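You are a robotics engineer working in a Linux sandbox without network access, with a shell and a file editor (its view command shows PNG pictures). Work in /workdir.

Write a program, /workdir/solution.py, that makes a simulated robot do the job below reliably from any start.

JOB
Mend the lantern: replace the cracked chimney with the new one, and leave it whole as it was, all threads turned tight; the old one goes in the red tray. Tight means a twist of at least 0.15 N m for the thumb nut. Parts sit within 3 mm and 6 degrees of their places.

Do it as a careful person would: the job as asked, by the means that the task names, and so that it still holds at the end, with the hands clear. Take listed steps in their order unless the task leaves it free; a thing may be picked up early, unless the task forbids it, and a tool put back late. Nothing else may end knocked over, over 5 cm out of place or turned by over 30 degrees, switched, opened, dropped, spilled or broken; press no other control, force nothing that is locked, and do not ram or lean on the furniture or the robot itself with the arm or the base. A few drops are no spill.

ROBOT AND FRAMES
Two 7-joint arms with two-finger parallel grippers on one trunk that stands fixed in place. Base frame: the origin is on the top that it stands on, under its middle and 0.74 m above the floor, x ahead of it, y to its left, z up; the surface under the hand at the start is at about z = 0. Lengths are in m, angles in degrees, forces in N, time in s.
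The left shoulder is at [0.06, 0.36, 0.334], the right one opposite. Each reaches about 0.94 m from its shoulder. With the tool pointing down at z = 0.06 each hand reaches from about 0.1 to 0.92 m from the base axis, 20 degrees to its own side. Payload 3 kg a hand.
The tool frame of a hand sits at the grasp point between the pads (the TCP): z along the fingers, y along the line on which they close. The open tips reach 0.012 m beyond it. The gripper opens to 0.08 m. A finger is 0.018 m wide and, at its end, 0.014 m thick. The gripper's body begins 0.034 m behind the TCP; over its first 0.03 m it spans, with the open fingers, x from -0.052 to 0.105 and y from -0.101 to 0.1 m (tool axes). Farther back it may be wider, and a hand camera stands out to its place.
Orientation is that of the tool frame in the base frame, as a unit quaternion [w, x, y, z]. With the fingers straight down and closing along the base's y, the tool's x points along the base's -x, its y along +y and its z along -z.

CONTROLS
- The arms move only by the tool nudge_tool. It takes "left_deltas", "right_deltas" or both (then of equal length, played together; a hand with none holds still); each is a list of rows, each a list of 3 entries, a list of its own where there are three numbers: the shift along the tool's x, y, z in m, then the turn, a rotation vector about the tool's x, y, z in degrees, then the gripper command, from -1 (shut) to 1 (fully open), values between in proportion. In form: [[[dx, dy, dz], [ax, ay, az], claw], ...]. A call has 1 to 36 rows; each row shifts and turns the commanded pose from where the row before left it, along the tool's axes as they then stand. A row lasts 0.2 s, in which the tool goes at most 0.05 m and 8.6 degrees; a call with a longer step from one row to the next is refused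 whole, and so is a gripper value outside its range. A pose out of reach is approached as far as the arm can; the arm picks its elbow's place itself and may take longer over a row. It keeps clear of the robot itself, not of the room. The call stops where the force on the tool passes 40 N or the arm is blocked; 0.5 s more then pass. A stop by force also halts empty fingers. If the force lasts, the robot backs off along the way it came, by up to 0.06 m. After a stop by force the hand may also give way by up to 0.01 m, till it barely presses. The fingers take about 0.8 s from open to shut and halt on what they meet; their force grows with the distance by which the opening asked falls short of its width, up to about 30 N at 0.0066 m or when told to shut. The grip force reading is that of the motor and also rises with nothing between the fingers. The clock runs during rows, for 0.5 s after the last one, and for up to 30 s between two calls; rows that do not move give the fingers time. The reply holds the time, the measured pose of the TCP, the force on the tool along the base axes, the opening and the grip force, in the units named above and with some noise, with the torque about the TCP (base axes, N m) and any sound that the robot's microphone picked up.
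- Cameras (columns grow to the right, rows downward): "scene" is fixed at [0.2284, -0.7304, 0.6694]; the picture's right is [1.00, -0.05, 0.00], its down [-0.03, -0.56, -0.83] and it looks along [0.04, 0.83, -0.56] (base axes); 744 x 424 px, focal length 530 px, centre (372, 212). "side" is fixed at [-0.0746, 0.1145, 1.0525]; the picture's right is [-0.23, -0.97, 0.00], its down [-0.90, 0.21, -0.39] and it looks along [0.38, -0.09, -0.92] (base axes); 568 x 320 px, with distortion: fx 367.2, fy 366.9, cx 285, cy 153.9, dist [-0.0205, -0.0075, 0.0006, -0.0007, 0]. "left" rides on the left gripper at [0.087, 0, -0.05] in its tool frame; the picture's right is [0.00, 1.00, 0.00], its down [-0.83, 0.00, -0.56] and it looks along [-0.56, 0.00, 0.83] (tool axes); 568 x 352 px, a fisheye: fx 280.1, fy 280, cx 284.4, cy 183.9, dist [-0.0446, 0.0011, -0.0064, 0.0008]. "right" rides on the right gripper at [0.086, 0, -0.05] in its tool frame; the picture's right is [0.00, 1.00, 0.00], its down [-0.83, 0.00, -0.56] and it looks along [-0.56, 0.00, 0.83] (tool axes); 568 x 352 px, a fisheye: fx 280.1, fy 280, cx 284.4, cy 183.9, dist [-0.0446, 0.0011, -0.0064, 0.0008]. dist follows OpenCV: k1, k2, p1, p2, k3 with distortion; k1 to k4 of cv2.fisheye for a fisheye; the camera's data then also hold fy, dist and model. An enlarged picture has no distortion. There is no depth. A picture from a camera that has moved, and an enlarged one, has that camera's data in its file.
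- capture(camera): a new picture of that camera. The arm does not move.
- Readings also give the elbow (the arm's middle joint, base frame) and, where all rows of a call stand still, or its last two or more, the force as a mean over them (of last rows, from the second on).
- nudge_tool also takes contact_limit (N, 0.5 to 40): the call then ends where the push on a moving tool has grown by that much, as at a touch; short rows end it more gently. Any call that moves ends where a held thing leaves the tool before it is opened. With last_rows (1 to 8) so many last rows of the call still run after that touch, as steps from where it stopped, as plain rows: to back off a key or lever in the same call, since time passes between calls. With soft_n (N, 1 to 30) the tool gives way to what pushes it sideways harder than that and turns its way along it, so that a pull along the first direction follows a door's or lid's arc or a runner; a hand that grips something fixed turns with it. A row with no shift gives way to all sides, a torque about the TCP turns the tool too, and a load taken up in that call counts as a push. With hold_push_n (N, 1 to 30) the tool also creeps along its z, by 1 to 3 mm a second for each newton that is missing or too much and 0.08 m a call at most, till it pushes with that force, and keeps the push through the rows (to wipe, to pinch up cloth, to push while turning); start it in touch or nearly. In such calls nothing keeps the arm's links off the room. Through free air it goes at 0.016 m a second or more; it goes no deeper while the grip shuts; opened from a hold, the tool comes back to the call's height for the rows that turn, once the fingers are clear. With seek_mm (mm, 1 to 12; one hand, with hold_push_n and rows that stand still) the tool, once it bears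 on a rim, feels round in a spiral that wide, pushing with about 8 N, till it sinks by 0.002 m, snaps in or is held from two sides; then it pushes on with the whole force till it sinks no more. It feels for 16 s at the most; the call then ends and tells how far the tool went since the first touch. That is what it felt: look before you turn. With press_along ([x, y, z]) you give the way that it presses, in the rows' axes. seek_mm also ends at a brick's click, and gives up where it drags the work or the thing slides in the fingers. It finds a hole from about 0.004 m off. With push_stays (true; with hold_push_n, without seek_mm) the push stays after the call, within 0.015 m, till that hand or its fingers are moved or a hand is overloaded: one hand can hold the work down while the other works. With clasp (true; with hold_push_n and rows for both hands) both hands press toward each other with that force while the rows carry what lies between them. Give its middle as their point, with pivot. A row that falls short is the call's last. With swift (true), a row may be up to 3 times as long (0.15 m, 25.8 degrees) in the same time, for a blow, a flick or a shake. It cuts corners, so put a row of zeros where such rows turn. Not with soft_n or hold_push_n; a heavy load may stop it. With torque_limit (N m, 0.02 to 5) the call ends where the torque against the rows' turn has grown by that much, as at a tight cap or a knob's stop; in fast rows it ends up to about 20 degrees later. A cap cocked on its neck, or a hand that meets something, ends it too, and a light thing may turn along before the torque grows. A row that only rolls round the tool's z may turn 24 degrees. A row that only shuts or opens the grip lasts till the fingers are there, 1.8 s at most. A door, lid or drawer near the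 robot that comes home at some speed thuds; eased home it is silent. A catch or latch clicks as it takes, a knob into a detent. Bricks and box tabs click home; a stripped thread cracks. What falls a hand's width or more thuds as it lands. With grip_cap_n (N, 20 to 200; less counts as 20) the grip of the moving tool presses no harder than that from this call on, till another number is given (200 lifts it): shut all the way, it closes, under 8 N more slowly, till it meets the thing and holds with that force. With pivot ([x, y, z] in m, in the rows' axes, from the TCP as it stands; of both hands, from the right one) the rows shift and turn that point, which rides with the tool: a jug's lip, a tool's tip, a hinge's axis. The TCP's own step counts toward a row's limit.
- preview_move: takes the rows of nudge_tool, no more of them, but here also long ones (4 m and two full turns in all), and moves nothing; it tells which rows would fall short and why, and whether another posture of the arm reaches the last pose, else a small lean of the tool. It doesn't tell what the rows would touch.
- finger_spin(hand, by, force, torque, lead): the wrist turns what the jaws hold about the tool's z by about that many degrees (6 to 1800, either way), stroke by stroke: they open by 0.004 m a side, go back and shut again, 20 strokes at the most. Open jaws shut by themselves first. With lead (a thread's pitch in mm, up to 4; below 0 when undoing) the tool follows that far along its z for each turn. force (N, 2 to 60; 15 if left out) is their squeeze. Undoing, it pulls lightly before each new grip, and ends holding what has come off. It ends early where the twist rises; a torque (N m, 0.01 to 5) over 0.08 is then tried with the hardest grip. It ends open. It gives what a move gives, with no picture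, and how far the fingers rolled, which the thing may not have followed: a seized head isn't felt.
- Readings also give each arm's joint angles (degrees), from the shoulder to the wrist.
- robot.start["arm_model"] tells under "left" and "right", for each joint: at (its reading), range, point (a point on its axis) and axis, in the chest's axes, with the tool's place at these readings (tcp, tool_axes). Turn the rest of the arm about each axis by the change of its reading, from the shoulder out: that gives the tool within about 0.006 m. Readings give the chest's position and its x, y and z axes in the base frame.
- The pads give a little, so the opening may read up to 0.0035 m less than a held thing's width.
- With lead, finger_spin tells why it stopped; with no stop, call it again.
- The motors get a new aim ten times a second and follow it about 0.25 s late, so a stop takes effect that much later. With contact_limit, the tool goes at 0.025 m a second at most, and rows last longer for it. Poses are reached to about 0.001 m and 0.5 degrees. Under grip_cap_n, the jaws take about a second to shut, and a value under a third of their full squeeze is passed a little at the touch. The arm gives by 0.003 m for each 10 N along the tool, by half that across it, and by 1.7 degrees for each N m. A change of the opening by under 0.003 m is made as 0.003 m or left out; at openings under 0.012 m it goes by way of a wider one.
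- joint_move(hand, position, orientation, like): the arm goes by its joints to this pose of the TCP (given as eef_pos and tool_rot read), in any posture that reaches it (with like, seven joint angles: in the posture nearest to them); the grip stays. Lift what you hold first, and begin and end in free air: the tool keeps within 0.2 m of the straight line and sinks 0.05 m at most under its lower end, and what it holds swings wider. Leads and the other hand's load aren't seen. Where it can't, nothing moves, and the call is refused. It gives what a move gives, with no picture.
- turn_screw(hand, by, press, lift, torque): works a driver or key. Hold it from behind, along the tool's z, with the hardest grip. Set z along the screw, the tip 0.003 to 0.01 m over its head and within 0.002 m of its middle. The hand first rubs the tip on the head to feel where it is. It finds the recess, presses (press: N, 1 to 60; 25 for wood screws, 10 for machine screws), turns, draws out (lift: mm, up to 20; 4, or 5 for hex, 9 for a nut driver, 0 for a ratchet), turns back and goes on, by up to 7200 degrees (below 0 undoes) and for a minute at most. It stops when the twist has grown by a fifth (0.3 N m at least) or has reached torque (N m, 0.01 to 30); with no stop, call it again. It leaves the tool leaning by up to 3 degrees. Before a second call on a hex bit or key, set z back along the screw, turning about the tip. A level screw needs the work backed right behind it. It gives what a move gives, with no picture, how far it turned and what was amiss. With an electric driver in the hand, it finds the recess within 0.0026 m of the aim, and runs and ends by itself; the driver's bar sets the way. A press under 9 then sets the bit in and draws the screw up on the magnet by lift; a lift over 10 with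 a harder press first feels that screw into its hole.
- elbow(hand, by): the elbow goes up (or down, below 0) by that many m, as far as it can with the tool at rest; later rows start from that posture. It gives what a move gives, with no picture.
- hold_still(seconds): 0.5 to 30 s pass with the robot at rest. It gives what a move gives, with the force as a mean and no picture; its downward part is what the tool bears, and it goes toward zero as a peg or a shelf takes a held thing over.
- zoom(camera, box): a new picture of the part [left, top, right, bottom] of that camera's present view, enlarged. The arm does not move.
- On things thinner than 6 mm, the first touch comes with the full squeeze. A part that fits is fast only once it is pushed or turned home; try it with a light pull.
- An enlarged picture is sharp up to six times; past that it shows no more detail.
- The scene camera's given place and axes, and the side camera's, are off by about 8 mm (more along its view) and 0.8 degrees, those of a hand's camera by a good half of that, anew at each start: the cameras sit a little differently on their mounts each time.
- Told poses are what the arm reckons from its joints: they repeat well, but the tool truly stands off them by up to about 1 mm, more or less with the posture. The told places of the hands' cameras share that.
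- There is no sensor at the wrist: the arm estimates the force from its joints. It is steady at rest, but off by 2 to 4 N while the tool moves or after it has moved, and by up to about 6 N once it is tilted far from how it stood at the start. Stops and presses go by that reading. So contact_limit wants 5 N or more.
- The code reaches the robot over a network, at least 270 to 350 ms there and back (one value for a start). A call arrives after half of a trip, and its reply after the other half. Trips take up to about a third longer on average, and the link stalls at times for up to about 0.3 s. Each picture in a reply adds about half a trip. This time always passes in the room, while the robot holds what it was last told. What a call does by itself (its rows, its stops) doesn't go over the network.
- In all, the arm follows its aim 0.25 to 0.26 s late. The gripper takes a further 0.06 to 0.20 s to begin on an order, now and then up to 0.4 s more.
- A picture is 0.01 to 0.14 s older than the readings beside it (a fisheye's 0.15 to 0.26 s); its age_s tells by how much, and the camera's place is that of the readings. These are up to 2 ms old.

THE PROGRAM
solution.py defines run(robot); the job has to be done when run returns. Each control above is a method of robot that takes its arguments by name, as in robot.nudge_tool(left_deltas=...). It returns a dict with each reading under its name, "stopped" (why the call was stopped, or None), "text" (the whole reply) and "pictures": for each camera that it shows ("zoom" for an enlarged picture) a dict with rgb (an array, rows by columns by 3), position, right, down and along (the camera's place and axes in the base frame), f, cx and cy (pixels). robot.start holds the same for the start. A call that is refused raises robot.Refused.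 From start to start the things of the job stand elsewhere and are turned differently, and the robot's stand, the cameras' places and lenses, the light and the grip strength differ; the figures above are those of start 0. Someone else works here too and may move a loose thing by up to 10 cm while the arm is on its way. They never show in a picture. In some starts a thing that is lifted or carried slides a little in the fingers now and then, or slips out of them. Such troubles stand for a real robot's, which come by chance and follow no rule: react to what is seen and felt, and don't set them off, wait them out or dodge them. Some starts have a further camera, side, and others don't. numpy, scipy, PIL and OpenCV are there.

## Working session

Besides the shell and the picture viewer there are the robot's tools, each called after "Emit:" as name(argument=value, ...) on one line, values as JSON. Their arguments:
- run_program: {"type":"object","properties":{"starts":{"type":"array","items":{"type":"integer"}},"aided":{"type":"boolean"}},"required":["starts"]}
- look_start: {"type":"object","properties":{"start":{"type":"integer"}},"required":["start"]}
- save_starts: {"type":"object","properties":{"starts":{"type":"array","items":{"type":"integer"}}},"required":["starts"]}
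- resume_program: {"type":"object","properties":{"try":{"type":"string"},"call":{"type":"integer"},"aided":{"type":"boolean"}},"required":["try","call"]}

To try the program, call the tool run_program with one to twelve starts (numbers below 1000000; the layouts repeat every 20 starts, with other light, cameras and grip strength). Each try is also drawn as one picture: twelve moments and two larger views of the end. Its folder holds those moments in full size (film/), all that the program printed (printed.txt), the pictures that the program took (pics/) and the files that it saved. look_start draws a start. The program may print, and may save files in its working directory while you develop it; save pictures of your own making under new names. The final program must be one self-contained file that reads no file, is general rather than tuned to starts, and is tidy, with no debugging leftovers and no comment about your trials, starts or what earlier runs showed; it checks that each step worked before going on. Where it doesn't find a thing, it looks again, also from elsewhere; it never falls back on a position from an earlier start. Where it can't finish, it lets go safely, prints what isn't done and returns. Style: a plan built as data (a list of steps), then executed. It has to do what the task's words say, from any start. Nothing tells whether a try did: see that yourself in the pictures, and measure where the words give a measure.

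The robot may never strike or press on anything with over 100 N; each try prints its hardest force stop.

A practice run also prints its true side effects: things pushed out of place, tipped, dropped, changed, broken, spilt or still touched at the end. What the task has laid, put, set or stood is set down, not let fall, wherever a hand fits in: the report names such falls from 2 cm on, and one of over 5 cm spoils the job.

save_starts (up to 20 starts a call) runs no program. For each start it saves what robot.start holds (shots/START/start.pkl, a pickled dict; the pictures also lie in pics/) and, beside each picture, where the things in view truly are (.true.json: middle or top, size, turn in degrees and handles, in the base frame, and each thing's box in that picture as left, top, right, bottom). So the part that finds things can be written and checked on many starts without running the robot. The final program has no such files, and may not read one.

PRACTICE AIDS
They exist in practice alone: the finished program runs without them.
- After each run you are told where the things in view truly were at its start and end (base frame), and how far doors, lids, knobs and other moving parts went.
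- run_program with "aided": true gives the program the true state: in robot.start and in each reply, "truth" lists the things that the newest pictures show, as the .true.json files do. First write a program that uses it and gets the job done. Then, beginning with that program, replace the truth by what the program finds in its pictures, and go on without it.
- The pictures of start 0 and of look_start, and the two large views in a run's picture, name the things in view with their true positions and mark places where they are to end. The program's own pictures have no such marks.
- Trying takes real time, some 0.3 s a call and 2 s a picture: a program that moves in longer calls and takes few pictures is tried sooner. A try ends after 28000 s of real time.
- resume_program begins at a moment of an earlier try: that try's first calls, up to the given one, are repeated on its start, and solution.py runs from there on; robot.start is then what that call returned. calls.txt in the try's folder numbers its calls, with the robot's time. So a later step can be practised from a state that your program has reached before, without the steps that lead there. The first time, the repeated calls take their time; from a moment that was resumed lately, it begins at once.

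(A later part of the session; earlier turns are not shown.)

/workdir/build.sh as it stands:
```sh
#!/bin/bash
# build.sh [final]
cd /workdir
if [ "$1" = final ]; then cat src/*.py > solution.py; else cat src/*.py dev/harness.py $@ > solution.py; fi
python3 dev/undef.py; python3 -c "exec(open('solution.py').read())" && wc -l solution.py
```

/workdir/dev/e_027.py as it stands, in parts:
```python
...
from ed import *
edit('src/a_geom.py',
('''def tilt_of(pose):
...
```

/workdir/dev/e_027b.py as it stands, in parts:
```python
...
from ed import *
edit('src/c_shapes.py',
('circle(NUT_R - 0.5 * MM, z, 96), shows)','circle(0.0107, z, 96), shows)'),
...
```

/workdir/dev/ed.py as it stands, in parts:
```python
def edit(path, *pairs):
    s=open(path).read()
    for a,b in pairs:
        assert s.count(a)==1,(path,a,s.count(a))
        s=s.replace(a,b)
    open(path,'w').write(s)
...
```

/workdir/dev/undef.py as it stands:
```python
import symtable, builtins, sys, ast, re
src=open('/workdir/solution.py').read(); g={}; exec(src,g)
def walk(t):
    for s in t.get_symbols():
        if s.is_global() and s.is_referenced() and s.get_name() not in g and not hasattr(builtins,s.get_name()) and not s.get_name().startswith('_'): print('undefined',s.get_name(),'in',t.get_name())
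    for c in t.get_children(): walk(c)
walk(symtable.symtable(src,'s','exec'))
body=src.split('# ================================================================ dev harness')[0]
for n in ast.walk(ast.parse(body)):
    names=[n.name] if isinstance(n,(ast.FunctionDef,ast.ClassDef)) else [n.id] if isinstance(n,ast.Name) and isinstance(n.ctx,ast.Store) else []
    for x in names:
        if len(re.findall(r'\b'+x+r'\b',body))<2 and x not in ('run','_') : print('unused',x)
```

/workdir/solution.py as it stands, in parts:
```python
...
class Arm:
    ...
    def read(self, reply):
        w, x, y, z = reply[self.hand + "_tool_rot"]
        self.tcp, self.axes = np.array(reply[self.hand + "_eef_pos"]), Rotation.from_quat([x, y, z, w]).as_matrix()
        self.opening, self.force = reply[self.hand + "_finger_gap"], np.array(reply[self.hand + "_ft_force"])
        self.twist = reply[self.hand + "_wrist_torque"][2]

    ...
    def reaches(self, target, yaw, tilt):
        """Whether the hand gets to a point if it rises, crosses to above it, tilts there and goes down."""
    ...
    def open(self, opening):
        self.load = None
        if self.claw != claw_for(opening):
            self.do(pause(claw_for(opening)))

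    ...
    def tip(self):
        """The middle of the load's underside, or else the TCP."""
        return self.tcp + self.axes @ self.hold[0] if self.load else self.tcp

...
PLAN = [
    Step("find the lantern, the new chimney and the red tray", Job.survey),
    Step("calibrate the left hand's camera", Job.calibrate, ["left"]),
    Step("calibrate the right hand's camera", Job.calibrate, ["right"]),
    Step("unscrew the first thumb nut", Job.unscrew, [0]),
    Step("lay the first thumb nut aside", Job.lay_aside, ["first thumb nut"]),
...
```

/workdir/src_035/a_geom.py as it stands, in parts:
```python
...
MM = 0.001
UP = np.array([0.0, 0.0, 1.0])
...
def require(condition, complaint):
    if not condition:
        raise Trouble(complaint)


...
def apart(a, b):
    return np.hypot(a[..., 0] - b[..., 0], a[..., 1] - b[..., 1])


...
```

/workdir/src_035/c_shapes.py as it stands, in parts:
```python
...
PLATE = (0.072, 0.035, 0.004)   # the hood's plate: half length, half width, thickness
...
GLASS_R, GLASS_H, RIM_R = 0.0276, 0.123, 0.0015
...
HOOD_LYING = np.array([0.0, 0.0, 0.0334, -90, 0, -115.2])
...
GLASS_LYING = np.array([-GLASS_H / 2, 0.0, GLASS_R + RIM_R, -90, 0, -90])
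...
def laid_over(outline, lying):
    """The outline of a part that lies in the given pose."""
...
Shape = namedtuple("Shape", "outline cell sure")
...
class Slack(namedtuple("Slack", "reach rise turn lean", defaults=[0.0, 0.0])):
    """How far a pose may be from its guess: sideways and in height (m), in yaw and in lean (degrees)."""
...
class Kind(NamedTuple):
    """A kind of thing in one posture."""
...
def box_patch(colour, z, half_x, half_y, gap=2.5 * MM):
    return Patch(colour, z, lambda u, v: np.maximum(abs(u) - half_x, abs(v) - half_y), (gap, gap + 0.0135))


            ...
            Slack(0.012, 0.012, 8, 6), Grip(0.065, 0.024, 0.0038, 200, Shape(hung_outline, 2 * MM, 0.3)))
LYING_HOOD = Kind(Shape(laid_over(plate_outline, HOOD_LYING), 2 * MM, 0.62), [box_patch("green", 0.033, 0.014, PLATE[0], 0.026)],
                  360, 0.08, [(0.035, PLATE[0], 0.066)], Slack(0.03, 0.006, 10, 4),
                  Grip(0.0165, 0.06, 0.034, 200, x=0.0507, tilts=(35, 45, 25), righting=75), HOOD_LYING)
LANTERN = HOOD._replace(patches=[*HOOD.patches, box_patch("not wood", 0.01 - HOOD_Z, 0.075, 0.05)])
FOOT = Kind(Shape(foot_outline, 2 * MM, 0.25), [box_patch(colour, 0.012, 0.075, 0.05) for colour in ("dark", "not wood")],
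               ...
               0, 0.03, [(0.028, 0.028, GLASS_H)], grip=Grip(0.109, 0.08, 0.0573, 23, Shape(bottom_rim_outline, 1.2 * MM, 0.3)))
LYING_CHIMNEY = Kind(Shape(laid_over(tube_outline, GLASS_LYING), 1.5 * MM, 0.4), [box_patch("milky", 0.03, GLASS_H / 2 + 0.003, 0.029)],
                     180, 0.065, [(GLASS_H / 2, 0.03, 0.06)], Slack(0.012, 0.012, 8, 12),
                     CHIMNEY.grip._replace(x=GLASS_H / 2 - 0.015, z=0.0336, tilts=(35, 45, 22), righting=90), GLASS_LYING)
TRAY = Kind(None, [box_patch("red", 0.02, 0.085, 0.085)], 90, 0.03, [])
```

```bash
cd /workdir && cat src/g_bench.py
```

```text
# ---------------------------------------------------------------- finding and handling things

LIKELY = 0.2     # the least colour score worth a closer look
LOOK_Z = 0.37    # the TCP's height for a look around
TRAY_Z = 0.005   # the floor of either tray
TOO_HARD = 0.7   # the strain from which a place is left to the other arm
MEETING = np.array([0.45, 0.0, 0.45])   # where one hand passes a nut to the other
# Where the left hand looks at the whole table from (x, y, z, yaw); the right one mirrors it.
OUTLOOKS = [(0.4, 0.4, 0.45, -90), (0.28, 0.32, 0.48, -35), (0.55, 0.36, 0.42, -125)]


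Way = namedtuple("Way", "merit arm point yaw tilt")


def grasp_point(kind, pose):
    return placed(pose, [kind.grip.x, 0.0, kind.grip.z])


class Thing:
    """A thing of the job: its height in the lantern, the postures that it can take, and how it was last seen."""

    def __init__(self, name, seat_z, *kinds):
        self.name, self.seat_z, self.kinds = name, seat_z, kinds
        self.kind, self.pose, self.lost = kinds[0], None, False

    def slack(self, reach, rise, turn, lean=0.0):
        slack = Slack(reach, rise, turn, lean) if self.kind.period else Slack(reach, rise)
        return slack._replace(lean=6) if tilt_of(self.pose) > 3 else slack

    def upright(self):
        return self.kind is self.kinds[0] and not tilt_of(self.pose)


class Bench:
    """The two arms and the things between them."""

    def __init__(self, robot):
        self.robot = robot
        self.arms = {hand: Arm(robot, hand) for hand in SIDES}
        self.foot, self.tray = Thing("lantern's foot", 0.0, FOOT), Thing("red tray", 0.0, TRAY)
        self.hood = Thing("hood", HOOD_Z, HOOD, LYING_HOOD)
        self.old, self.new = (Thing(f"{state} chimney", GLASS_Z, CHIMNEY, LYING_CHIMNEY) for state in ("cracked", "new"))
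        self.nuts = [Thing(f"{which} thumb nut", NUT_Z, NUT, LEANING_NUT, UPTURNED_NUT, NUT_ON_EDGE)
                     for which in ("first", "second")]
        self.things = [self.foot, self.hood, self.tray, self.old, self.new, *self.nuts]
        self.outlooks = itertools.cycle(OUTLOOKS)
        self.table = None

    def others(self, thing):
        """The things that stand around, apart from this one."""
        return [other for other in self.things if other is not thing and other.pose is not None]

    def on_lantern(self, thing):
        return apart(thing.pose, self.foot.pose) < 0.085 and thing.pose[2] > GLASS_Z - 6 * MM

    # Choosing an arm and a yaw

    def partner(self, arm):
        return next(other for other in self.arms.values() if other is not arm)

    def use(self, arm):
        """Gets the other arm out of this one's way."""
        self.partner(arm).go_home()
        return arm

    def arm_for(self, *places, yaw=None):
        """The arm with the easiest and clearest way to all of the places."""
        def effort(arm, place):
            twisted = 0.0 if yaw is None else abs(wrapped(yaw - arm.easy_yaw(place)))
            room = min(self.table.room_along(place, (place[:3] + arm.shoulder) / 2), 0.1)
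            return arm.strain(place) + ramp(twisted, 100, 125) + 0.1 * (apart(place, arm.shoulder) - room + twisted / 300)

        return self.use(min(self.arms.values(), key=lambda arm: sum(effort(arm, place) for place in places)))

    def able(self, arm, place):
        """This arm, if it has a load or gets at the place well enough; else the one that is best for it."""
        return self.use(arm) if arm.load or arm.strain(place) < TOO_HARD else self.arm_for(place)

    def ways(self, arm, thing, pose, yaws, tilts=(0,)):
        """The ways to have the hand on a thing at a pose, best first.

        A good one leaves the arm room, is easy on the wrist, has not failed there and comes early among those given.
        """
        others = [other for other in self.others(thing) if apart(other.pose, pose) > 0.04]
        ways = []
        for (steep, tilt), (rank, yaw) in itertools.product(enumerate(tilts), enumerate(arm.yaw_at(pose, np.array(yaws)))):
            point = grasp_point(thing.kind, facing(pose, yaw))
            room = self.table.hand_room(arm, point, tool_axes(yaw, tilt), others)
            strain = ramp(abs(yaw - arm.easy_yaw(pose)), 120, 150) + 0.04 * bool(tilt) + 2e-3 * steep + 1e-3 * rank
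            failures = sum(abs(yaw - miss[0]) < 30 and tilt == miss[1] for miss in arm.missed(point))
            ways.append(Way(min(room, 0.04) - ramp(room, -0.007, -0.1) - strain - 0.1 * failures, arm, point, yaw, tilt))
        return sorted(ways, key=lambda way: -way.merit)

    def yaws_for(self, arm, thing, pose):
        """The yaws at which the hand can take a thing from a pose or put it there, the handiest first."""
        easy, over_foot = arm.easy_yaw(pose), apart(pose, self.foot.pose) < 0.085
        if thing.kind.period == 360:
            return [pose[3]]
        if thing.kind.period:
            home = self.foot.pose if thing is self.hood else pose
            return pose[3] + 180 * np.round(wrapped(arm.easy_yaw(home) - home[3]) / 180) + np.array([0, 180])
        if thing.kind is LEANING_NUT:
            yaws = bearing(axes_of(pose)[:, 2]) + np.array([0, 180])
        elif over_foot and thing.kind is CHIMNEY:
            yaws = self.foot.pose[3] + np.array([35, -35, 145, -145])
        elif over_foot and pose[2] > GLASS_H:
            yaws = bearing(pose[:3] - self.foot.pose[:3]) + np.array([45, -45])
        else:
            yaws = easy + np.arange(-120, 121, 20)
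        return sorted(yaws, key=lambda yaw: abs(wrapped(yaw - easy)))

    def working_yaw(self, arm, thing, pose):
        yaws = self.yaws_for(arm, thing, pose)
        return self.ways(arm, thing, pose, yaws)[0].yaw if thing.kind.grip else yaws[0]

    def way_to_take(self, taker, thing):
        """The best way to take a thing up that is within reach; off the lantern, the other arm may do it."""
        arms = [taker] if self.on_lantern(thing) else self.arms.values()
        tilts = (0,) if self.on_lantern(thing) and thing.upright() else thing.kind.grip.tilts
        ways = [way._replace(merit=way.merit - 0.05 * arm.strain(way.point) - 0.04 * (arm is not taker))
                for arm in arms for way in self.ways(arm, thing, thing.pose, self.yaws_for(arm, thing, thing.pose), tilts)]
        ways.sort(key=lambda way: -way.merit)
        for way in ways[:12]:
            if self.use(way.arm).reaches(way.point, way.yaw, way.tilt):
                return way
        return ways[0]

    # Finding

    def overview(self):
        """Pictures of the whole table, from both hands and the fixed cameras."""
        x, y, z, yaw = next(self.outlooks)
        for arm in self.arms.values():
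            arm.travel(np.array([x, y * arm.side, 0]), yaw * arm.side, z)
        fixed = [name for name in self.robot.start["pictures"] if name not in SIDES]
        return ([arm.look() for arm in self.arms.values()]
                + [View(self.robot.capture(camera=name)["pictures"][name]) for name in fixed])

    def sightings(self, views, thing, middle=(0.48, 0.0), reach=(0.42, 0.58)):
        """The likely kinds and poses of a thing by its colours, on the table or on the lantern, best first."""
        kinds = {id(kind.patches): kind for kind in reversed(thing.kinds)}.values()
        found = [(score * (1.0 if self.table.room(pose[None, :3])[0] > 0 else 0.5), kind, pose)
                 for kind in kinds for z in {0.0, thing.seat_z} for pose, score in scan(views, kind, z, middle, reach)
                 if score > LIKELY and not self.is_twin(thing, pose) and (z == 0 or apart(pose, self.foot.pose) < 0.2)]
        return [(kind, pose) for _, kind, pose in sorted(found, key=lambda entry: -entry[0])]

    def is_twin(self, thing, pose):
        return any(other.kinds[0] is thing.kinds[0] and apart(pose, other.pose) < 1.5 * other.kind.radius
                   for other in self.others(thing))

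    def recognise(self, arm, thing, kind, guess):
        """The kind and pose of a thing at a guessed place; of postures that fit well, the least ambiguous one."""
        if kind.shape is None:
            return kind, guess
        view = arm.zoom(kind.shape, guess, kind.slack.reach + 5 * MM)
        level = pose_at(guess, guess[2], thing.pose[3] + wrapped(guess[3] - thing.pose[3], 180))
        likes = sorted((like for like in thing.kinds if like.patches is kind.patches), key=lambda like: like.shape.sure)
        fits = [(like, measure(view, like.shape, level + [0, 0, 0, turn, 0, 0], like.slack._replace(rise=rise)))
                for like in likes for turn in range(0, like.period or 1, 180) for rise in (3 * MM, like.slack.rise)]
        if tilt_of(guess):
            fits.append((kind, measure(view, kind.shape, guess, kind.slack)))
        kind, (pose, quality, _) = max(fits, key=lambda entry: min(entry[1].quality - entry[0].shape.sure, 0.2))
        require(quality > kind.shape.sure and not self.is_twin(thing, pose), f"the {thing.name} is not seen there")
        if kind.grip and kind.radius * np.radians(tilt_of(pose)) < 3 * MM:
            kind, pose = NUT if kind is LEANING_NUT else kind, pose_at(placed(pose, kind.grip.z * UP), pose[2], pose[3])
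        pose[2] = max(pose[2], 0.0)
        return kind, pose

    def look_around(self, arm, thing, place, turn):
        """Gives what passes for a thing around a place, as seen from above it."""
        with suppress(Trouble):
            arm = self.able(arm, place)
            arm.travel(place, arm.easy_yaw(place) + turn, LOOK_Z)
            for kind, pose in self.sightings([arm.look()], thing, place, 0.24)[:10]:
                with suppress(Trouble):
                    return [self.recognise(arm, thing, kind, pose)]
        return []

    def guesses(self, arm, thing):
        """Where a thing may be: where it was, then what shows around there, then all over the table."""
        kind, last = thing.kind, thing.pose
        if kind.shape and not thing.lost:
            yield kind, last
        for turn in (0, 90, -90):
            yield from self.look_around(arm, thing, last, turn)
        for _, lead in self.sightings(self.overview(), thing)[:5]:
            yield from self.look_around(arm, thing, lead, 0)

    def find(self, arm, thing):
        """Finds a thing afresh, from high above it. The other hand looks where this one is not able to."""
        last = thing.kind, thing.pose
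        for thing.kind, guess in self.guesses(arm, thing):
            try:
                looker = self.able(arm, guess)
                if thing.kind.shape:
                    looker.travel(guess, self.working_yaw(looker, thing, guess))
                thing.kind, thing.pose = self.recognise(looker, thing, thing.kind, guess)
                thing.lost = False
                self.use(arm)
                return thing.pose
            except Trouble:
                thing.kind, thing.pose = last
                arm.check_load()
        raise Trouble(f"the {thing.name} is not to be found")

    def sight(self, arm, name, shape, guess, slack, move=None):
        """Measures a pose in an enlarged picture; given a move, in one before it and one after it."""
        def glance():
            fit = measure(arm.zoom(shape, guess, slack.reach + 5 * MM), shape, guess, slack)
            require(fit.quality > shape.sure, f"the {name} is not seen where it should be")
            return fit

        fits = [glance()]
        if move:
            move()
            fits.append(glance())
        pose = agreed(fits, slack) if move else fits[0].pose
        pose[2] = max(pose[2], 0.0)
        return pose

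    def sight_again(self, arm, thing, move=None, lean=0.0, shape=None):
        """Measures a thing that should not have moved by much."""
        shape = shape or thing.kind.shape
        thing.pose = self.sight(arm, thing.name, shape, thing.pose, thing.slack(5 * shape.cell, 3 * shape.cell, 3, lean), move)
        return thing.pose

    def sight_load(self, arm):
        """Measures how the load hangs in the fingers."""
        arm.check_load()
        thing, shape = arm.load, arm.load.kind.grip.shape
        pose = self.sight(arm, thing.name, shape, arm.load_pose(), thing.slack(7 * shape.cell, 6 * shape.cell, 3, 4))
        arm.note_load(pose[:3], axes_of(pose))

    # Handling

    def pick(self, way, thing):
        """Takes up a thing that has just been found, after a last look from close by or from two sides."""
        arm, kind = self.use(way.arm), thing.kind
        if kind.grip.righting:
            thing.pose = facing(thing.pose, way.yaw)
        arm.open(kind.grip.opening)
        arm.travel(way.point, way.yaw)
        before = thing.pose[3]
        if way.tilt or kind.grip.righting:
            self.sight_again(arm, thing, arm.turn_aside, lean=4)
            arm.travel(grasp_point(kind, thing.pose), way.yaw + thing.pose[3] - before)
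            arm.set_tilt(way.tilt)
            point = grasp_point(kind, thing.pose)
            point[2] = max(point[2], TIPS + 4.5 * MM)
            arm.approach(point)
        else:
            arm.approach(way.point)
            with suppress(Trouble):
                self.sight_again(arm, thing, shape=kind.grip.shape if kind is HOOD else None)
            point = grasp_point(kind, thing.pose)
        arm.settle(point, way.yaw + thing.pose[3] - before, MM)
        arm.shut_on(thing)
        arm.go(arm.aim + 0.025 * UP, step=5 * MM)
        arm.check_load()

    def hand_over(self, giver):
        """Passes a nut to the other hand, fingers against fingers, which turns it over; gives that arm."""
        nut, taker = giver.load, self.partner(giver)
        giver.rise()
        self.sight_load(giver)
        taker.open(NUT.grip.opening)
        for arm in (giver, taker):
            arm.travel(MEETING + [0, 0.2 * arm.side, 0], -90 * arm.side, MEETING[2])
            arm.set_tilt(-90, bank=-45)
        try:
            giver.go(MEETING)
            along = giver.axes[:, 2]
            taker.go(giver.tip() + 0.05 * along)
            taker.settle(giver.tip() + 0.05 * along)
            giver.check_load()
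            taker.approach(taker.aim - (0.05 + NUT_H - NUT.grip.z) * along)
            taker.shut_on(nut)
            taker.note_load(giver.tip() - NUT_H * along, taker.axes * [-1, 1, -1])
            giver.open(NUT.grip.opening)
        finally:
            for arm in (giver, taker):
                if not arm.load:
                    arm.open(NUT.grip.opening)
                arm.go(MEETING + [0, 0.2 * arm.side, 0])
                arm.set_tilt(0.0)
        taker.check_load()
        return taker

    def set_right(self, arm, taker):
        """Turns the load toward upright, however it lay, and sets it down for the taker."""
        kind = arm.load.kind
        if kind is UPTURNED_NUT and not arm.tilt:
            arm = self.hand_over(arm)
        self.park(self.use(arm), taker, arm.tilt - kind.grip.righting * (1 if arm.tilt > 0 else -1))
        arm.unwind()

    def fetch(self, arm, thing):
        """Takes a thing up. One that lies badly, in a narrow place or beyond this arm is first stood on a better spot."""
        for _ in range(5):
            if arm.load is thing:
                return
            self.find(arm, thing)
            way = self.way_to_take(arm, thing)
            self.pick(way, thing)
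            if way.arm is not arm or way.tilt or not thing.upright():
                self.set_right(way.arm, arm)
        require(arm.load is thing, f"the {thing.name} does not come to stand upright")

    def set_down(self, arm, place, yaw, over, within):
        """Lowers the load onto a place below the hand and keeps hold of it; gives how far above it it rests."""
        above, yaw = place[:3] + over * UP, arm.yaw_at(place, yaw)
        arm.go(at(arm.tcp_for(above, yaw), arm.aim[2]), yaw)
        arm.descend(arm.tcp_for(above, yaw)[2])
        arm.settle(above, yaw, within)
        return arm.touch_down(place[2]) - place[2]

    def put(self, arm, place, yaw, within):
        """Sets the load down exactly at a place, lets go and sees that it stays there."""
        thing, height = arm.load, self.set_down(arm, place, yaw, 0.016, within)
        require(abs(height) < 5 * MM, f"the {thing.name} rests {height / MM:.0f} mm off its height")
        self.release(arm, place[2])
        self.sight_again(arm, thing)

    def release(self, arm, z):
        """Lets go of the load where it rests at height z, and draws the hand up."""
        thing, pose = arm.load, arm.load_pose()
        arm.open(thing.kind.grip.opening)
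        thing.kind, thing.pose = thing.kinds[0], pose_at(pose, z, pose[3])
        arm.go(arm.aim - 0.04 * arm.aim_axes[:, 2], step=0.01)
        arm.rise()

    def park(self, arm, taker=None, tilt=0.0):
        """Sets the load down on a bare spot of the table, with the hand at the given tilt."""
        thing, play = arm.load, 0.015
        spots = list(self.table.free_spots(arm, thing, self.others(thing), self.foot.pose, taker, tilt))
        _, spot, yaw = next((entry for entry in spots if arm.reaches(entry[1] + thing.kinds[0].grip.z * UP, entry[2], tilt)), spots[0])
        arm.travel(spot, yaw)
        arm.set_tilt(tilt)
        with suppress(Trouble):
            if not tilt and thing.kind.grip.shape:
                self.sight_load(arm)
                play = 3 * MM
        arm.check_load()
        leeway = play + thing.kind.radius * np.sin(np.radians(min(tilt_of(arm.load_pose()), 90)))
        try:
            require(self.set_down(arm, spot, yaw, leeway + 0.008, 2 * MM) < leeway, "the spot is not bare")
        except Trouble:
            self.table.give_up(spot)
            raise
        self.release(arm, 0.0)

    def empty_hands(self):
        """Brings the hands up into the clear, sets down what they hold and notes what they have lost."""
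        for arm in self.arms.values():
            if arm.load and not arm.is_on(arm.load):
                thing, last, arm.load = arm.load, arm.load_pose(), None
                thing.kind, thing.pose, thing.lost = thing.kinds[0], pose_at(last, 0.0, last[3]), True
            if not arm.load and arm.claw == -1:
                arm.open(min(arm.opening + 0.012, 0.08))
            arm.unwind()
            arm.rise()
        for arm in self.arms.values():
            if arm.load:
                self.park(self.use(arm), tilt=arm.tilt)

    def recover(self):
        """After a step went wrong: makes ready to try it again."""
        self.empty_hands()
        for thing in self.things:
            if thing.lost:
                self.find(self.arm_for(thing.pose), thing)
```

```bash
cd /workdir && cat src/h_job.py src/i_plan.py
```

```text
# ---------------------------------------------------------------- the steps of the job

ON, OFF = 1, -1   # the ways to turn a nut
SWING = 90        # a stroke's angle; its middle lies along the lantern's length
LEAD = 0.25 * MM  # how far a nut goes in a stroke
STROKES = 24      # how many it takes over the whole thread
TIGHT = 0.15      # the twist (N m) that a nut has to bear


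def stroke(way):
    """Rows that take hold of a nut, turn it and let go."""
    return pause(-1) + roll(way * SWING, 5, -1, way * 0.2 * MM) + pause(-1, 2) + pause(claw_for(NUT.grip.opening))


def stroke_back(way):
    claw = claw_for(NUT.grip.opening)
    return roll(-way * SWING, 4, claw) + pause(claw, 2)


class Job(Bench):
    """Each step can be tried again with empty hands, from what is then seen."""

    def outward(self, end):
        """The bearing from the lantern's middle to the stud at its end 0 or 1."""
        return self.foot.pose[3] + 180 * end

    def seat(self, end):
        return pose_at(self.foot.pose[:3] + STUD_X * heading(self.outward(end)), NUT_Z)

    def find_lantern(self, arm):
        """Finds the lantern by its hood or its foot, and takes what is on it to have moved along."""
        parts = [thing for thing in self.others(self.foot) if self.on_lantern(thing) and thing is not arm.load]
        before = self.foot.pose
        hooded = self.hood in parts and self.find(arm, self.hood)[2] > GLASS_H
        pose = self.hood.pose if hooded else self.find(arm, self.foot)
        self.foot.pose = pose_at(pose, 0.0, before[3] + wrapped(pose[3] - before[3], 180))
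        for part in parts:
            if part is not self.hood:
                part.pose = np.r_[placed(self.foot.pose, (part.pose[:3] - before[:3]) @ axes_of(before)), part.pose[3:]]
        return self.foot.pose

    def survey(self):
        views = self.overview()
        self.table = Table(views + [View(picture) for picture in self.robot.start["pictures"].values()])
        for arm in self.arms.values():
            arm.table = self.table
        found = []
        for thing, kind, z in ((self.hood, LANTERN, HOOD_Z), (self.tray, TRAY, 0.0), (self.new, CHIMNEY, TRAY_Z)):
            poses = [pose for pose, score in scan(views, kind, z, (0.48, 0.0), (0.42, 0.58))
                     if score > LIKELY and all(apart(pose, other) > 0.1 for other in found)]
            require(poses, f"the {thing.name} is not in sight")
            thing.pose = poses[0]
            found.append(thing.pose)
        self.foot.pose, self.old.pose = (pose_at(self.hood.pose, z, self.hood.pose[3]) for z in (0.0, GLASS_Z))
        for end, nut in enumerate(self.nuts):
            nut.pose = self.seat(end)

    def calibrate(self, hand):
        """Finds how the hand's camera sits, by looking at the lantern's hood from all round."""
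        arm = self.use(self.arms[hand])
        arm.open(NUT.grip.opening)
        arm.mount = np.zeros(6)
        self.find_lantern(arm)
        pose, matches = self.hood.pose, []
        for turn, z, aside in ((0, 0.29, 0), (90, 0.29, 0), (45, 0.36, 0.05), (-90, 0.29, 0), (-45, 0.27, 0)):
            yaw = arm.easy_yaw(pose) + turn
            arm.go(at(pose[:3] + aside * heading(yaw + 90), z), yaw)
            fit = measure(arm.zoom(HOOD_SHAPE, pose, 0.02), HOOD_SHAPE, pose, Slack(0.018, 0.01, 3, 1))
            require(fit.quality > 0.75 * HOOD_SHAPE.sure, "the hood is not seen where it should be")
            matches.append(fit.match)
            pose, arm.mount = fit_mount(matches, pose_at(pose, HOOD_Z, pose[3]), arm.mount)
        require(max(np.median(abs(misfits([match], pose))) for match in matches) < 0.8 * MM, "the views do not agree")
        self.hood.pose = pose_at(pose, HOOD_Z, pose[3])

    def lay_aside(self, name):
        """Puts a part of the lantern on the table, with the arm that holds it or else has the most room for it."""
        def ease(arm):
            room = next(self.table.free_spots(arm, thing, self.others(thing), self.foot.pose))[0]
            return 9 * (arm.load is thing) + min(room, 0.05) - arm.strain(thing.pose)

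        def in_the_way():
            return self.on_lantern(thing) or apart(thing.pose, self.tray.pose) < 0.08 + thing.kind.radius

        thing = next(thing for thing in self.things if thing.name == name)
        arm = self.use(max(self.arms.values(), key=ease))
        if not arm.load and self.on_lantern(thing):
            self.find_lantern(arm)
        if in_the_way():
            self.fetch(arm, thing)
            self.park(arm)
        self.find(arm, thing)
        require(not in_the_way(), f"the {thing.name} is still in the way")

    # The nuts

    def is_at(self, arm, end):
        return np.linalg.norm(arm.tcp - self.seat(end)[:3]) < 0.03

    def arm_at(self, end):
        there = [arm for arm in self.arms.values() if self.is_at(arm, end)]
        return there[0] if there else self.arm_for(self.seat(end), yaw=self.outward(end))

    def centre_on(self, arm, nut, way):
        """From the end of a stroke: sees the nut from two sides and puts the fingers around it for the next one."""
        pose = self.sight_again(arm, nut, lambda: arm.turn(-way * SWING))
        target = at(pose, pose[2] + NUT.grip.z)
        if arm.aim[2] > target[2] + 5 * MM:
            arm.go(at(target, arm.aim[2]))
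            arm.descend(target[2])
        arm.settle(target)
        return pose[2]

    def meet_nut(self, arm, end, way):
        """Has the open fingers around a nut, if that sits squarely on its stud; tells whether it does."""
        nut = self.nuts[end]
        if self.is_at(arm, end) or not self.on_lantern(nut):
            return self.on_lantern(nut)
        arm.open(NUT.grip.opening)
        self.find_lantern(arm)
        seat = self.seat(end)
        if apart(self.find(arm, nut), seat) > 5 * MM or not nut.upright() or nut.pose[2] > THREAD_Z + 3.5 * MM:
            return False
        arm.travel(seat, self.outward(end) - way * SWING / 2)
        arm.descend(NUT_Z + 0.042)
        nut.pose = self.sight(arm, nut.name, NUT_SHAPE, pose_at(seat, NUT_Z + 3 * MM), Slack(5 * MM, 4 * MM))
        self.centre_on(arm, nut, way)
        return True

    def turn_nut(self, arm, nut, way):
        """Two strokes; gives the nut's height after them."""
        arm.do(stroke(way) + stroke_back(way) + stroke(way), grip_cap_n=NUT.grip.squeeze)
        nut.pose[2] -= 2 * way * LEAD
        return self.centre_on(arm, nut, way)

    def lift_nut(self, arm, nut):
        """Lifts a loose nut off its stud, and leaves it there if the stud comes along."""
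        grasp = arm.aim
        arm.shut_on(nut)
        arm.go(grasp + 0.025 * UP, step=3 * MM)
        try:
            self.sight(arm, "bare stud", STUD_SHAPE, pose_at(nut.pose, NUT_Z), Slack(3 * MM, 1.5 * MM))
        except Trouble:
            arm.check_load()
            arm.descend(grasp[2])
            arm.open(NUT.grip.opening)
            raise

    def unscrew(self, end):
        arm, nut = self.arm_at(end), self.nuts[end]
        if not self.meet_nut(arm, end, OFF):
            return
        heights = [nut.pose[2]]
        while len(heights) < STROKES / 2 + 2 or heights[-1] - heights[-3] > 2 * LEAD or heights[-1] < THREAD_Z - 2 * MM:
            require(len(heights) < STROKES, f"the {nut.name} does not come up")
            heights.append(self.turn_nut(arm, nut, OFF))
        self.lift_nut(arm, nut)

    def start_nut(self, end):
        if not self.on_lantern(self.hood):
            self.put_on_hood()
        arm, nut = self.arm_at(end), self.nuts[end]
        if self.meet_nut(arm, end, ON):
            return
        self.fetch(arm, nut)
        self.find_lantern(arm)
        require(self.on_lantern(self.hood), "the hood has come off")
        self.sight_load(arm)
        seat = self.seat(end)
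        arm.travel(seat, self.outward(end) - SWING / 2)
        arm.descend(STUD_Z + 0.022 + arm.hang())
        seat = self.sight(arm, "stud", STUD_SHAPE, seat, Slack(4 * MM, 1.5 * MM), lambda: arm.turn(-SWING))
        entry = seat[:3] + (THREAD_Z - NUT_Z) * UP
        self.sight_load(arm)
        self.set_down(arm, entry, arm.yaw, 5 * MM, 0.45 * MM)
        arm.feel_in()
        self.sight_load(arm)
        require(abs(arm.tip()[2] - entry[2]) < 2 * MM and apart(arm.tip(), entry) < 0.01, f"the {nut.name} does not meet its stud")
        arm.do(roll(SWING, 12, -1, 1.2 * MM) + pause(-1, 2), pivot=arm.hold[0].round(4).tolist())
        arm.check_load()
        nut.pose = pose_at(arm.tip(), entry[2])
        arm.open(NUT.grip.opening)
        arm.settle(grasp_point(NUT, nut.pose), within=1.5 * MM)
        self.centre_on(arm, nut, ON)

    def screw_down(self, end):
        self.start_nut(end)
        arm, nut = self.arm_at(end), self.nuts[end]
        heights = [nut.pose[2]]
        while heights[-1] > NUT_Z + 5 * LEAD and (len(heights) < 6 or heights[-6] - heights[-1] > 4 * LEAD):
            heights.append(self.turn_nut(arm, nut, ON))
        if heights[-1] > THREAD_Z - MM:
            self.lift_nut(arm, nut)
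        require(heights[-1] < NUT_Z + 2.5 * MM, f"the {nut.name} does not go down")

    def strain_nut(self, arm, nut):
        """One slow stroke that ends where the nut resists; gives the twist that it bore there.

        The twist reads false while the arm moves, so it is taken at rest, as the drop when the fingers let go.
        """
        start = arm.yaw
        arm.do(pause(-1), grip_cap_n=NUT.grip.squeeze)
        require(arm.is_on(nut), f"the fingers did not close on the {nut.name}")
        resisted = arm.play(roll(SWING, 30, -1), torque_limit=1.6 * TIGHT)
        if resisted:
            arm.do(roll(max(9, 18 - (start - arm.yaw)), 5, -1) + pause(-1))
        gripped = arm.twist
        arm.open(NUT.grip.opening)
        twist = gripped - arm.twist if resisted else 0.0
        arm.go(arm.aim, start - SWING)
        self.centre_on(arm, nut, ON)
        return twist

    def tighten(self, end):
        """Turns a nut on till it has twice borne half as much again as the twist asked for."""
        self.screw_down(end)
        arm, nut = self.arm_at(end), self.nuts[end]
        twists = []
        while sum(twist > 1.5 * TIGHT for twist in twists) < 2:
            require(len(twists) < STROKES, f"the {nut.name} does not get tight")
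            twists.append(self.strain_nut(arm, nut))
        print(f"The {nut.name} bears {max(twists):.2f} N m.")

    # The chimneys and the hood

    def discard_chimney(self):
        old = self.old
        arm = self.arm_for(self.foot.pose, self.tray.pose)
        self.find(arm, self.tray)
        if self.on_lantern(old):
            self.find_lantern(arm)
        self.fetch(arm, old)
        tray = self.tray.pose
        arm.travel(tray, self.working_yaw(arm, old, tray))
        self.sight_load(arm)
        arm.descend(0.06 + arm.hang())
        seen = self.sightings([arm.look()], self.tray, tray, 0.03)
        require(seen and apart(seen[0][1], tray) < 0.02, "the red tray has moved")
        self.put(arm, at(tray, TRAY_Z), arm.yaw, 2 * MM)

    def fit_chimney(self):
        new = self.new
        arm = self.arm_for(new.pose, self.foot.pose, self.foot.pose)
        self.find_lantern(arm)
        self.fetch(arm, new)
        arm.travel(self.foot.pose, self.working_yaw(arm, new, self.foot.pose))
        foot = self.sight_again(arm, self.foot)
        self.sight_load(arm)
        self.put(arm, at(foot, GLASS_Z), arm.yaw, 0.6 * MM)
        foot = self.sight_again(arm, self.foot)
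        require(apart(new.pose, foot) < 3 * MM and abs(new.pose[2] - GLASS_Z) < 3 * MM, "the new chimney is not seated")

    def put_on_hood(self):
        def pass_by(side):
            arm.travel(foot[:3] + side * 0.075 * heading(yaw + 90), yaw)
            arm.descend(CLEAR_Z + TIPS)

        hood = self.hood
        arm = self.arm_for(hood.pose, self.foot.pose, self.foot.pose)
        foot = self.find_lantern(arm)
        self.fetch(arm, hood)
        yaws = arm.yaw + foot[3] - arm.load_pose()[3] + np.array([0, 180])
        yaw = self.ways(arm, hood, pose_at(foot, HOOD_Z, foot[3]), yaws)[0].yaw
        pass_by(1)
        studs = self.sight(arm, "pair of studs", STUDS_SHAPE, pose_at(foot, NUT_Z, foot[3]), Slack(5 * MM, 2 * MM, 2),
                           lambda: pass_by(-1))
        self.sight_load(arm)
        require(tilt_of(arm.load_pose()) < 4, "the hood hangs askew")
        self.put(arm, at(studs, HOOD_Z), arm.yaw + wrapped(studs[3] - arm.load_pose()[3], 180), 0.5 * MM)
        pose = self.sight_again(arm, hood, arm.turn_aside, lean=2)
        hood.pose = pose_at(pose, HOOD_Z, pose[3])
        require(abs(pose[2] - HOOD_Z) < 2 * MM and tilt_of(pose) < 1.5, "the hood does not lie flat")

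    # The end

    def check_tray(self):
        """Sees that the cracked chimney is still in the red tray, and puts it back if it is not."""
        arm = self.arm_for(self.tray.pose)
        if apart(self.find(arm, self.old), self.find(arm, self.tray)) > 0.05 or tilt_of(self.old.pose):
            self.discard_chimney()

    def clear_away(self):
        for arm in self.arms.values():
            arm.go_home()

    def let_go(self):
        """Sets down whatever is held and draws the hands back."""
        for _ in range(3):
            with suppress(Trouble, self.robot.Refused):
                self.empty_hands()
                self.clear_away()
                return


# ---------------------------------------------------------------- the plan

Step = namedtuple("Step", "words action arguments", defaults=[()])
ATTEMPTS = 8

PLAN = [
    Step("find the lantern, the new chimney and the red tray", Job.survey),
    Step("calibrate the left hand's camera", Job.calibrate, ["left"]),
    Step("calibrate the right hand's camera", Job.calibrate, ["right"]),
    Step("unscrew the first thumb nut", Job.unscrew, [0]),
    Step("lay the first thumb nut aside", Job.lay_aside, ["first thumb nut"]),
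    Step("unscrew the second thumb nut", Job.unscrew, [1]),
    Step("lay the second thumb nut aside", Job.lay_aside, ["second thumb nut"]),
    Step("take off the hood and lay it aside", Job.lay_aside, ["hood"]),
    Step("stand the cracked chimney in the red tray", Job.discard_chimney),
    Step("seat the new chimney in the lantern", Job.fit_chimney),
    Step("put the hood back on", Job.put_on_hood),
    Step("start the first thumb nut on its stud", Job.start_nut, [0]),
    Step("screw the first thumb nut down", Job.screw_down, [0]),
    Step("start the second thumb nut on its stud", Job.start_nut, [1]),
    Step("screw the second thumb nut down", Job.screw_down, [1]),
    Step("turn the second thumb nut tight", Job.tighten, [1]),
    Step("turn the first thumb nut tight", Job.tighten, [0]),
    Step("see that the cracked chimney is in the red tray", Job.check_tray),
    Step("take the hands clear", Job.clear_away),
]


def attempt(job, step):
    """Does a step, trying again from the clear where it goes wrong; tells whether it worked."""
    for count in range(ATTEMPTS):
        try:
            if count:
                job.recover()
            step.action(job, *step.arguments)
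            return True
        except (Trouble, job.robot.Refused) as trouble:
            print(f"{step.words}: {trouble}")
    return False


def run(robot):
    job = Job(robot)
    for index, step in enumerate(PLAN):
        if not attempt(job, step):
            job.let_go()
            print("Not done: " + "; ".join(rest.words for rest in PLAN[index:]) + ".")
            return
    print("The lantern is mended.")
```

```bash
cd /workdir && python3 - <<'E'
import sys; sys.path.insert(0,'dev')
from ed import edit
edit('src/c_shapes.py',
 ('''LYING_HOOD = Kind(Shape(laid_over(plate_outline, HOOD_LYING), 2 * MM, 0.62), [box_patch("green", 0.033, 0.014, PLATE[0], 0.026)],
                  360, 0.08, [(0.035, PLATE[0], 0.066)], Slack(0.03, 0.006, 10, 4),
''','''LYING_HOOD = Kind(Shape(laid_over(plate_outline, HOOD_LYING), 2 * MM, 0.62),
                  [box_patch("green", 0.033, 0.014, PLATE[0], 0.026)],
                  360, 0.08, [(0.035, PLATE[0], 0.066)], Slack(0.03, 0.006, 10, 4),
'''),
 ('''LYING_CHIMNEY = Kind(Shape(laid_over(tube_outline, GLASS_LYING), 1.5 * MM, 0.4), [box_patch("milky", 0.03, GLASS_H / 2 + 0.003, 0.029)],
''','''LYING_CHIMNEY = Kind(Shape(laid_over(tube_outline, GLASS_LYING), 1.5 * MM, 0.4),
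                     [box_patch("milky", 0.03, GLASS_H / 2 + 0.003, 0.029)],
'''))
edit('src/g_bench.py',
 ('''        _, spot, yaw = next((entry for entry in spots if arm.reaches(entry[1] + thing.kinds[0].grip.z * UP, entry[2], tilt)), spots[0])
''','''        reachable = (entry for entry in spots if arm.reaches(entry[1] + thing.kinds[0].grip.z * UP, entry[2], tilt))
        _, spot, yaw = next(reachable, spots[0])
'''))
edit('src/h_job.py',
 ('''        require(abs(arm.tip()[2] - entry[2]) < 2 * MM and apart(arm.tip(), entry) < 0.01, f"the {nut.name} does not meet its stud")
''','''        require(abs(arm.tip()[2] - entry[2]) < 2 * MM and apart(arm.tip(), entry) < 0.01,
                f"the {nut.name} does not meet its stud")
'''))
s=open('src/a_geom.py').read()
doc='''"""Mends a lantern: swaps its cracked chimney for the new one, and stands the old one in the red tray.

The job is the list PLAN at the end of this file. Things are found by their colours and measured by fitting
their outlines to the hands' pictures. Each step checks its result, and is tried again from what is then seen.
"""

'''
open('src/a_geom.py','w').write(doc+s)
E
awk 'length>128{print FILENAME": "FNR": "$0}' src/*.py; ./build.sh final; grep -n "truth\|open(\|pickle\|print" solution.py; cat dev/harness.py | head -80
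```

```text
undefined colour in top
undefined z in top
1637 solution.py
864:    def open(self, opening):
1161:        arm.open(kind.grip.opening)
1186:        taker.open(NUT.grip.opening)
1199:            giver.open(NUT.grip.opening)
1203:                    arm.open(NUT.grip.opening)
1247:        arm.open(thing.kind.grip.opening)
1280:                arm.open(min(arm.opening + 0.012, 0.08))
1355:        arm.open(NUT.grip.opening)
1412:        arm.open(NUT.grip.opening)
1439:            arm.open(NUT.grip.opening)
1476:        arm.open(NUT.grip.opening)
1502:        arm.open(NUT.grip.opening)
1516:        print(f"The {nut.name} bears {max(twists):.2f} N m.")
1626:            print(f"{step.words}: {trouble}")
1635:            print("Not done: " + "; ".join(rest.words for rest in PLAN[index:]) + ".")
1637:    print("The lantern is mended.")


# ================================================================ dev harness (not in the final file)
import pickle as _pk, time as _time, traceback as _tb, sys as _sys, zlib as _zl, base64 as _b64
np.set_printoptions(precision=2, suppress=True, linewidth=220)
_S = dict(t=0.0, call=0, pic=0, truth={}, fits=[], job=None, step='', states=[])
_KINDS = {n: v for n, v in globals().items() if isinstance(v, Kind)}
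for _k, _n in ((LYING_HOOD, 'tumbled'), (LYING_CHIMNEY, 'lying'), (NUT_ON_EDGE, 'on_edge')): _k.shape.outline.__name__ = _n + '_outline'
def _kname(kind): return [n for n, v in _KINDS.items() if v is kind][0]
def _mm(p): return np.r_[np.array(p[:3]) * 1000, p[3:]].round(1).tolist()
def _log(*a):
    with open('log.txt', 'a') as f: f.write(f"{_S['call']:4d} {_S['t']:6.1f} " + ' '.join(str(x) for x in a) + '\n')
class _Robot:
    def __init__(s, r, start=None): s._r = r; s.start = start or r.start; s.Refused = r.Refused
    def __getattr__(s, name):
        fn = getattr(s._r, name)
        def call(**k):
            try: r = fn(**k)
            except s.Refused as e: _log('REFUSED', name, e); raise
            _S['call'] += 1; _S['t'] = r.get('t', _S['t'])
            for p in (r.get('pictures') or {}).values(): _S['pic'] += 1; p['idx'] = _S['pic']; p['call'] = _S['call']
            if 'truth' in r: _S['truth'] = r.pop('truth') or []; _S['aided'] = True
            if any(w in r.get('text', '') for w in ('thud', 'crack', 'click', 'sound')): _log('SOUND', r['text'][-200:].replace('\n', ' ') if 0 else [l for l in r['text'].split('\n') if any(w in l for w in ('thud', 'click', 'sound', 'crack')) and 'cracked chimney' not in l])
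            if name == 'preview_move':
                if 'fall short' in r['text']: _log('PREVIEW', r['text'][:200])
                return r
            hs = [k['hand']] if 'hand' in k else [h for h in SIDES if h + '_deltas' in k]
            for h in hs:
                a = _S['job'].arms[h]; w, x, y, z = r[h + '_tool_rot']; R = Rotation.from_quat([x, y, z, w]).as_matrix()
                extra = {q: v for q, v in r.items() if not q.startswith(('left_', 'right_', 'chest', 'pict', 'text', 'stopped', 'arm_m')) and q != 't'}
                _log(name[:5], h[0], len(k.get(h + '_deltas', [])), ('d' + str(_mm(a.aim_axes @ k[h + '_deltas'][0][0]))) if len(k.get(h + '_deltas', [])) == 1 else '', {q: v for q, v in k.items() if 'deltas' not in q and q != 'hand'} or '', _mm(r[h + '_eef_pos']), f"y{wrapped(bearing(R[:, 1]) - 90):.1f}" + (f" t{a.tilt:.0f}" if a.tilt else '') + f" j7={r[h + '_joint angles'][6]}",
                     'F', r[h + '_ft_force'], 'Tz', r[h + '_wrist_torque'][2], 'gap', r[h + '_finger_gap'], r[h + '_finger_force'], r['stopped'] or '', extra or '', r['text'][:260].replace('\n', ' ') if name != 'nudge_tool' or 'out of reach' in r['text'] else '')
            return r
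        return call
def _true_near(pose, shape):
    names = {'nut': ['thumb nut'], 'upturned': ['thumb nut'], 'on_edge': ['thumb nut'], 'hood': ['lantern hood'], 'hung': ['lantern hood'], 'tumbled': ['lantern hood'], 'foot': ['lantern foot'], 'stud': ['lantern foot'], 'studs': ['lantern foot']}.get(shape, ['new chimney', 'cracked chimney'])
    c = []
    for t in _S['truth']:
        if t['name'] in names and 'centre' in t:
            p = np.r_[t['centre'][:2], NUT_Z if shape == 'studs' else t['foot_top_z'][0], t['yaw'], t['tilt'], 0]
            c += [np.r_[p[:2] + s * STUD_X * heading(p[3])[:2], NUT_Z, p[3:]] for s in (1, -1)] if shape == 'stud' else [p]
    return min(c, key=lambda p: np.linalg.norm(p[:3] - pose[:3])) if c else None
def _callers():
    f, out = _sys._getframe(2), []
    while f and len(out) < 2:
        if f.f_code.co_name not in ('glance', 'sight', '<lambda>'): out.append(f.f_code.co_name)
        f = f.f_back
    return '<'.join(out)
def _err(pose, t): return '' if t is None else f"err {_mm(pose - t)[:3]} {wrapped(pose[3] - t[3], 180):.0f} tilt {t[4]}"
_measure = measure
def measure(view, shape, guess, slack):
    f = _measure(view, shape, guess, slack); name = shape.outline.__name__[:-8]; t = _true_near(f.pose, name)
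    hand = min(SIDES, key=lambda h: np.linalg.norm(_S['job'].arms[h].tcp - view.eye))
    _S['fits'].append(dict(calls=[view.picture['call']], pics=[view.picture['idx']], shape=name, cell=shape.cell, guess=guess.copy(), slack=tuple(slack), pose=f.pose.copy(), q=f.quality, truth=t, step=_S['step'], mount=_S['job'].arms[hand].mount.copy(), hand=hand, by=_callers()))
    if f.quality > shape.sure - 0.1 or name not in ('upturned', 'on_edge'): _log('   FIT', name, 'pic', view.picture['idx'], f'q={f.quality:.2f}', _mm(f.pose), 'moved', _mm(f.pose - guess)[:4], _err(f.pose, t))
    return f
_agreed = agreed
def agreed(fits, slack):
    pose = _agreed(fits, slack); last = _S['fits'][-1]
    _S['fits'].append({**last, 'pose': pose.copy(), 'by': 'AGREED ' + last['by'], 'pics': [f.match.view.picture['idx'] for f in fits], 'agreed': True})
    _log('   AGREED', _mm(pose), _err(pose, last['truth'])); return pose
_scan = scan
def scan(views, kind, z, middle, reach, *a):
    out = _scan(views, kind, z, middle, reach, *a); name = _kname(kind)
    _S['fits'].append(dict(pics=[v.picture.get('idx') for v in views], shape='scan ' + name, out=[(p.copy(), s) for p, s in out], z=z, middle=np.array(middle), step=_S['step']))
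    _log('   SCAN', name, [v.picture.get('idx') for v in views], ' '.join(f'{_mm(p[:4])}:{s:.2f}' for p, s in out[:3])); return out
_free_spots = Table.free_spots
def _spots(s, arm, *a):
    out = list(_free_spots(s, arm, *a)); _log('   SPOT', arm.hand, *(f'{o[0] * 1000:.0f} {_mm(o[1])[:2]} {o[2]:.0f};' for o in out[:2])); return iter(out)
Table.free_spots = _spots
_way = Bench.way_to_take
def _way_log(s, taker, thing):
    w = _way(s, taker, thing); _log('   WAY', thing.name, _kname(thing.kind), w.arm.hand, 'for', taker.hand, f'merit {w.merit * 1000:.0f} yaw {w.yaw:.0f} tilt {w.tilt}', _mm(w.point)); return w
Bench.way_to_take = _way_log
_init = Trouble.__init__
def _trouble(s, *a): _init(s, *a); _log('TROUBLE', *a)
Trouble.__init__ = _trouble
def _slim(p): return {**p, 'rgb': np.zeros_like(p['rgb'])}
def _state(job, index):
    arms = {h: {**{k: v for k, v in vars(a).items() if k not in ('robot', 'table', 'load', 'first_picture')}, 'load': a.load and a.load.name, 'first_picture': (_slim(a.first_picture[0]), *a.first_picture[1:])} for h, a in job.arms.items()}
```

```bash
cd /workdir && ./build.sh && rm -rf src_038 && cp -r src src_038
```

```text
undefined colour in top
undefined z in top
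undefined n in top
undefined v in top
1748 solution.py
```

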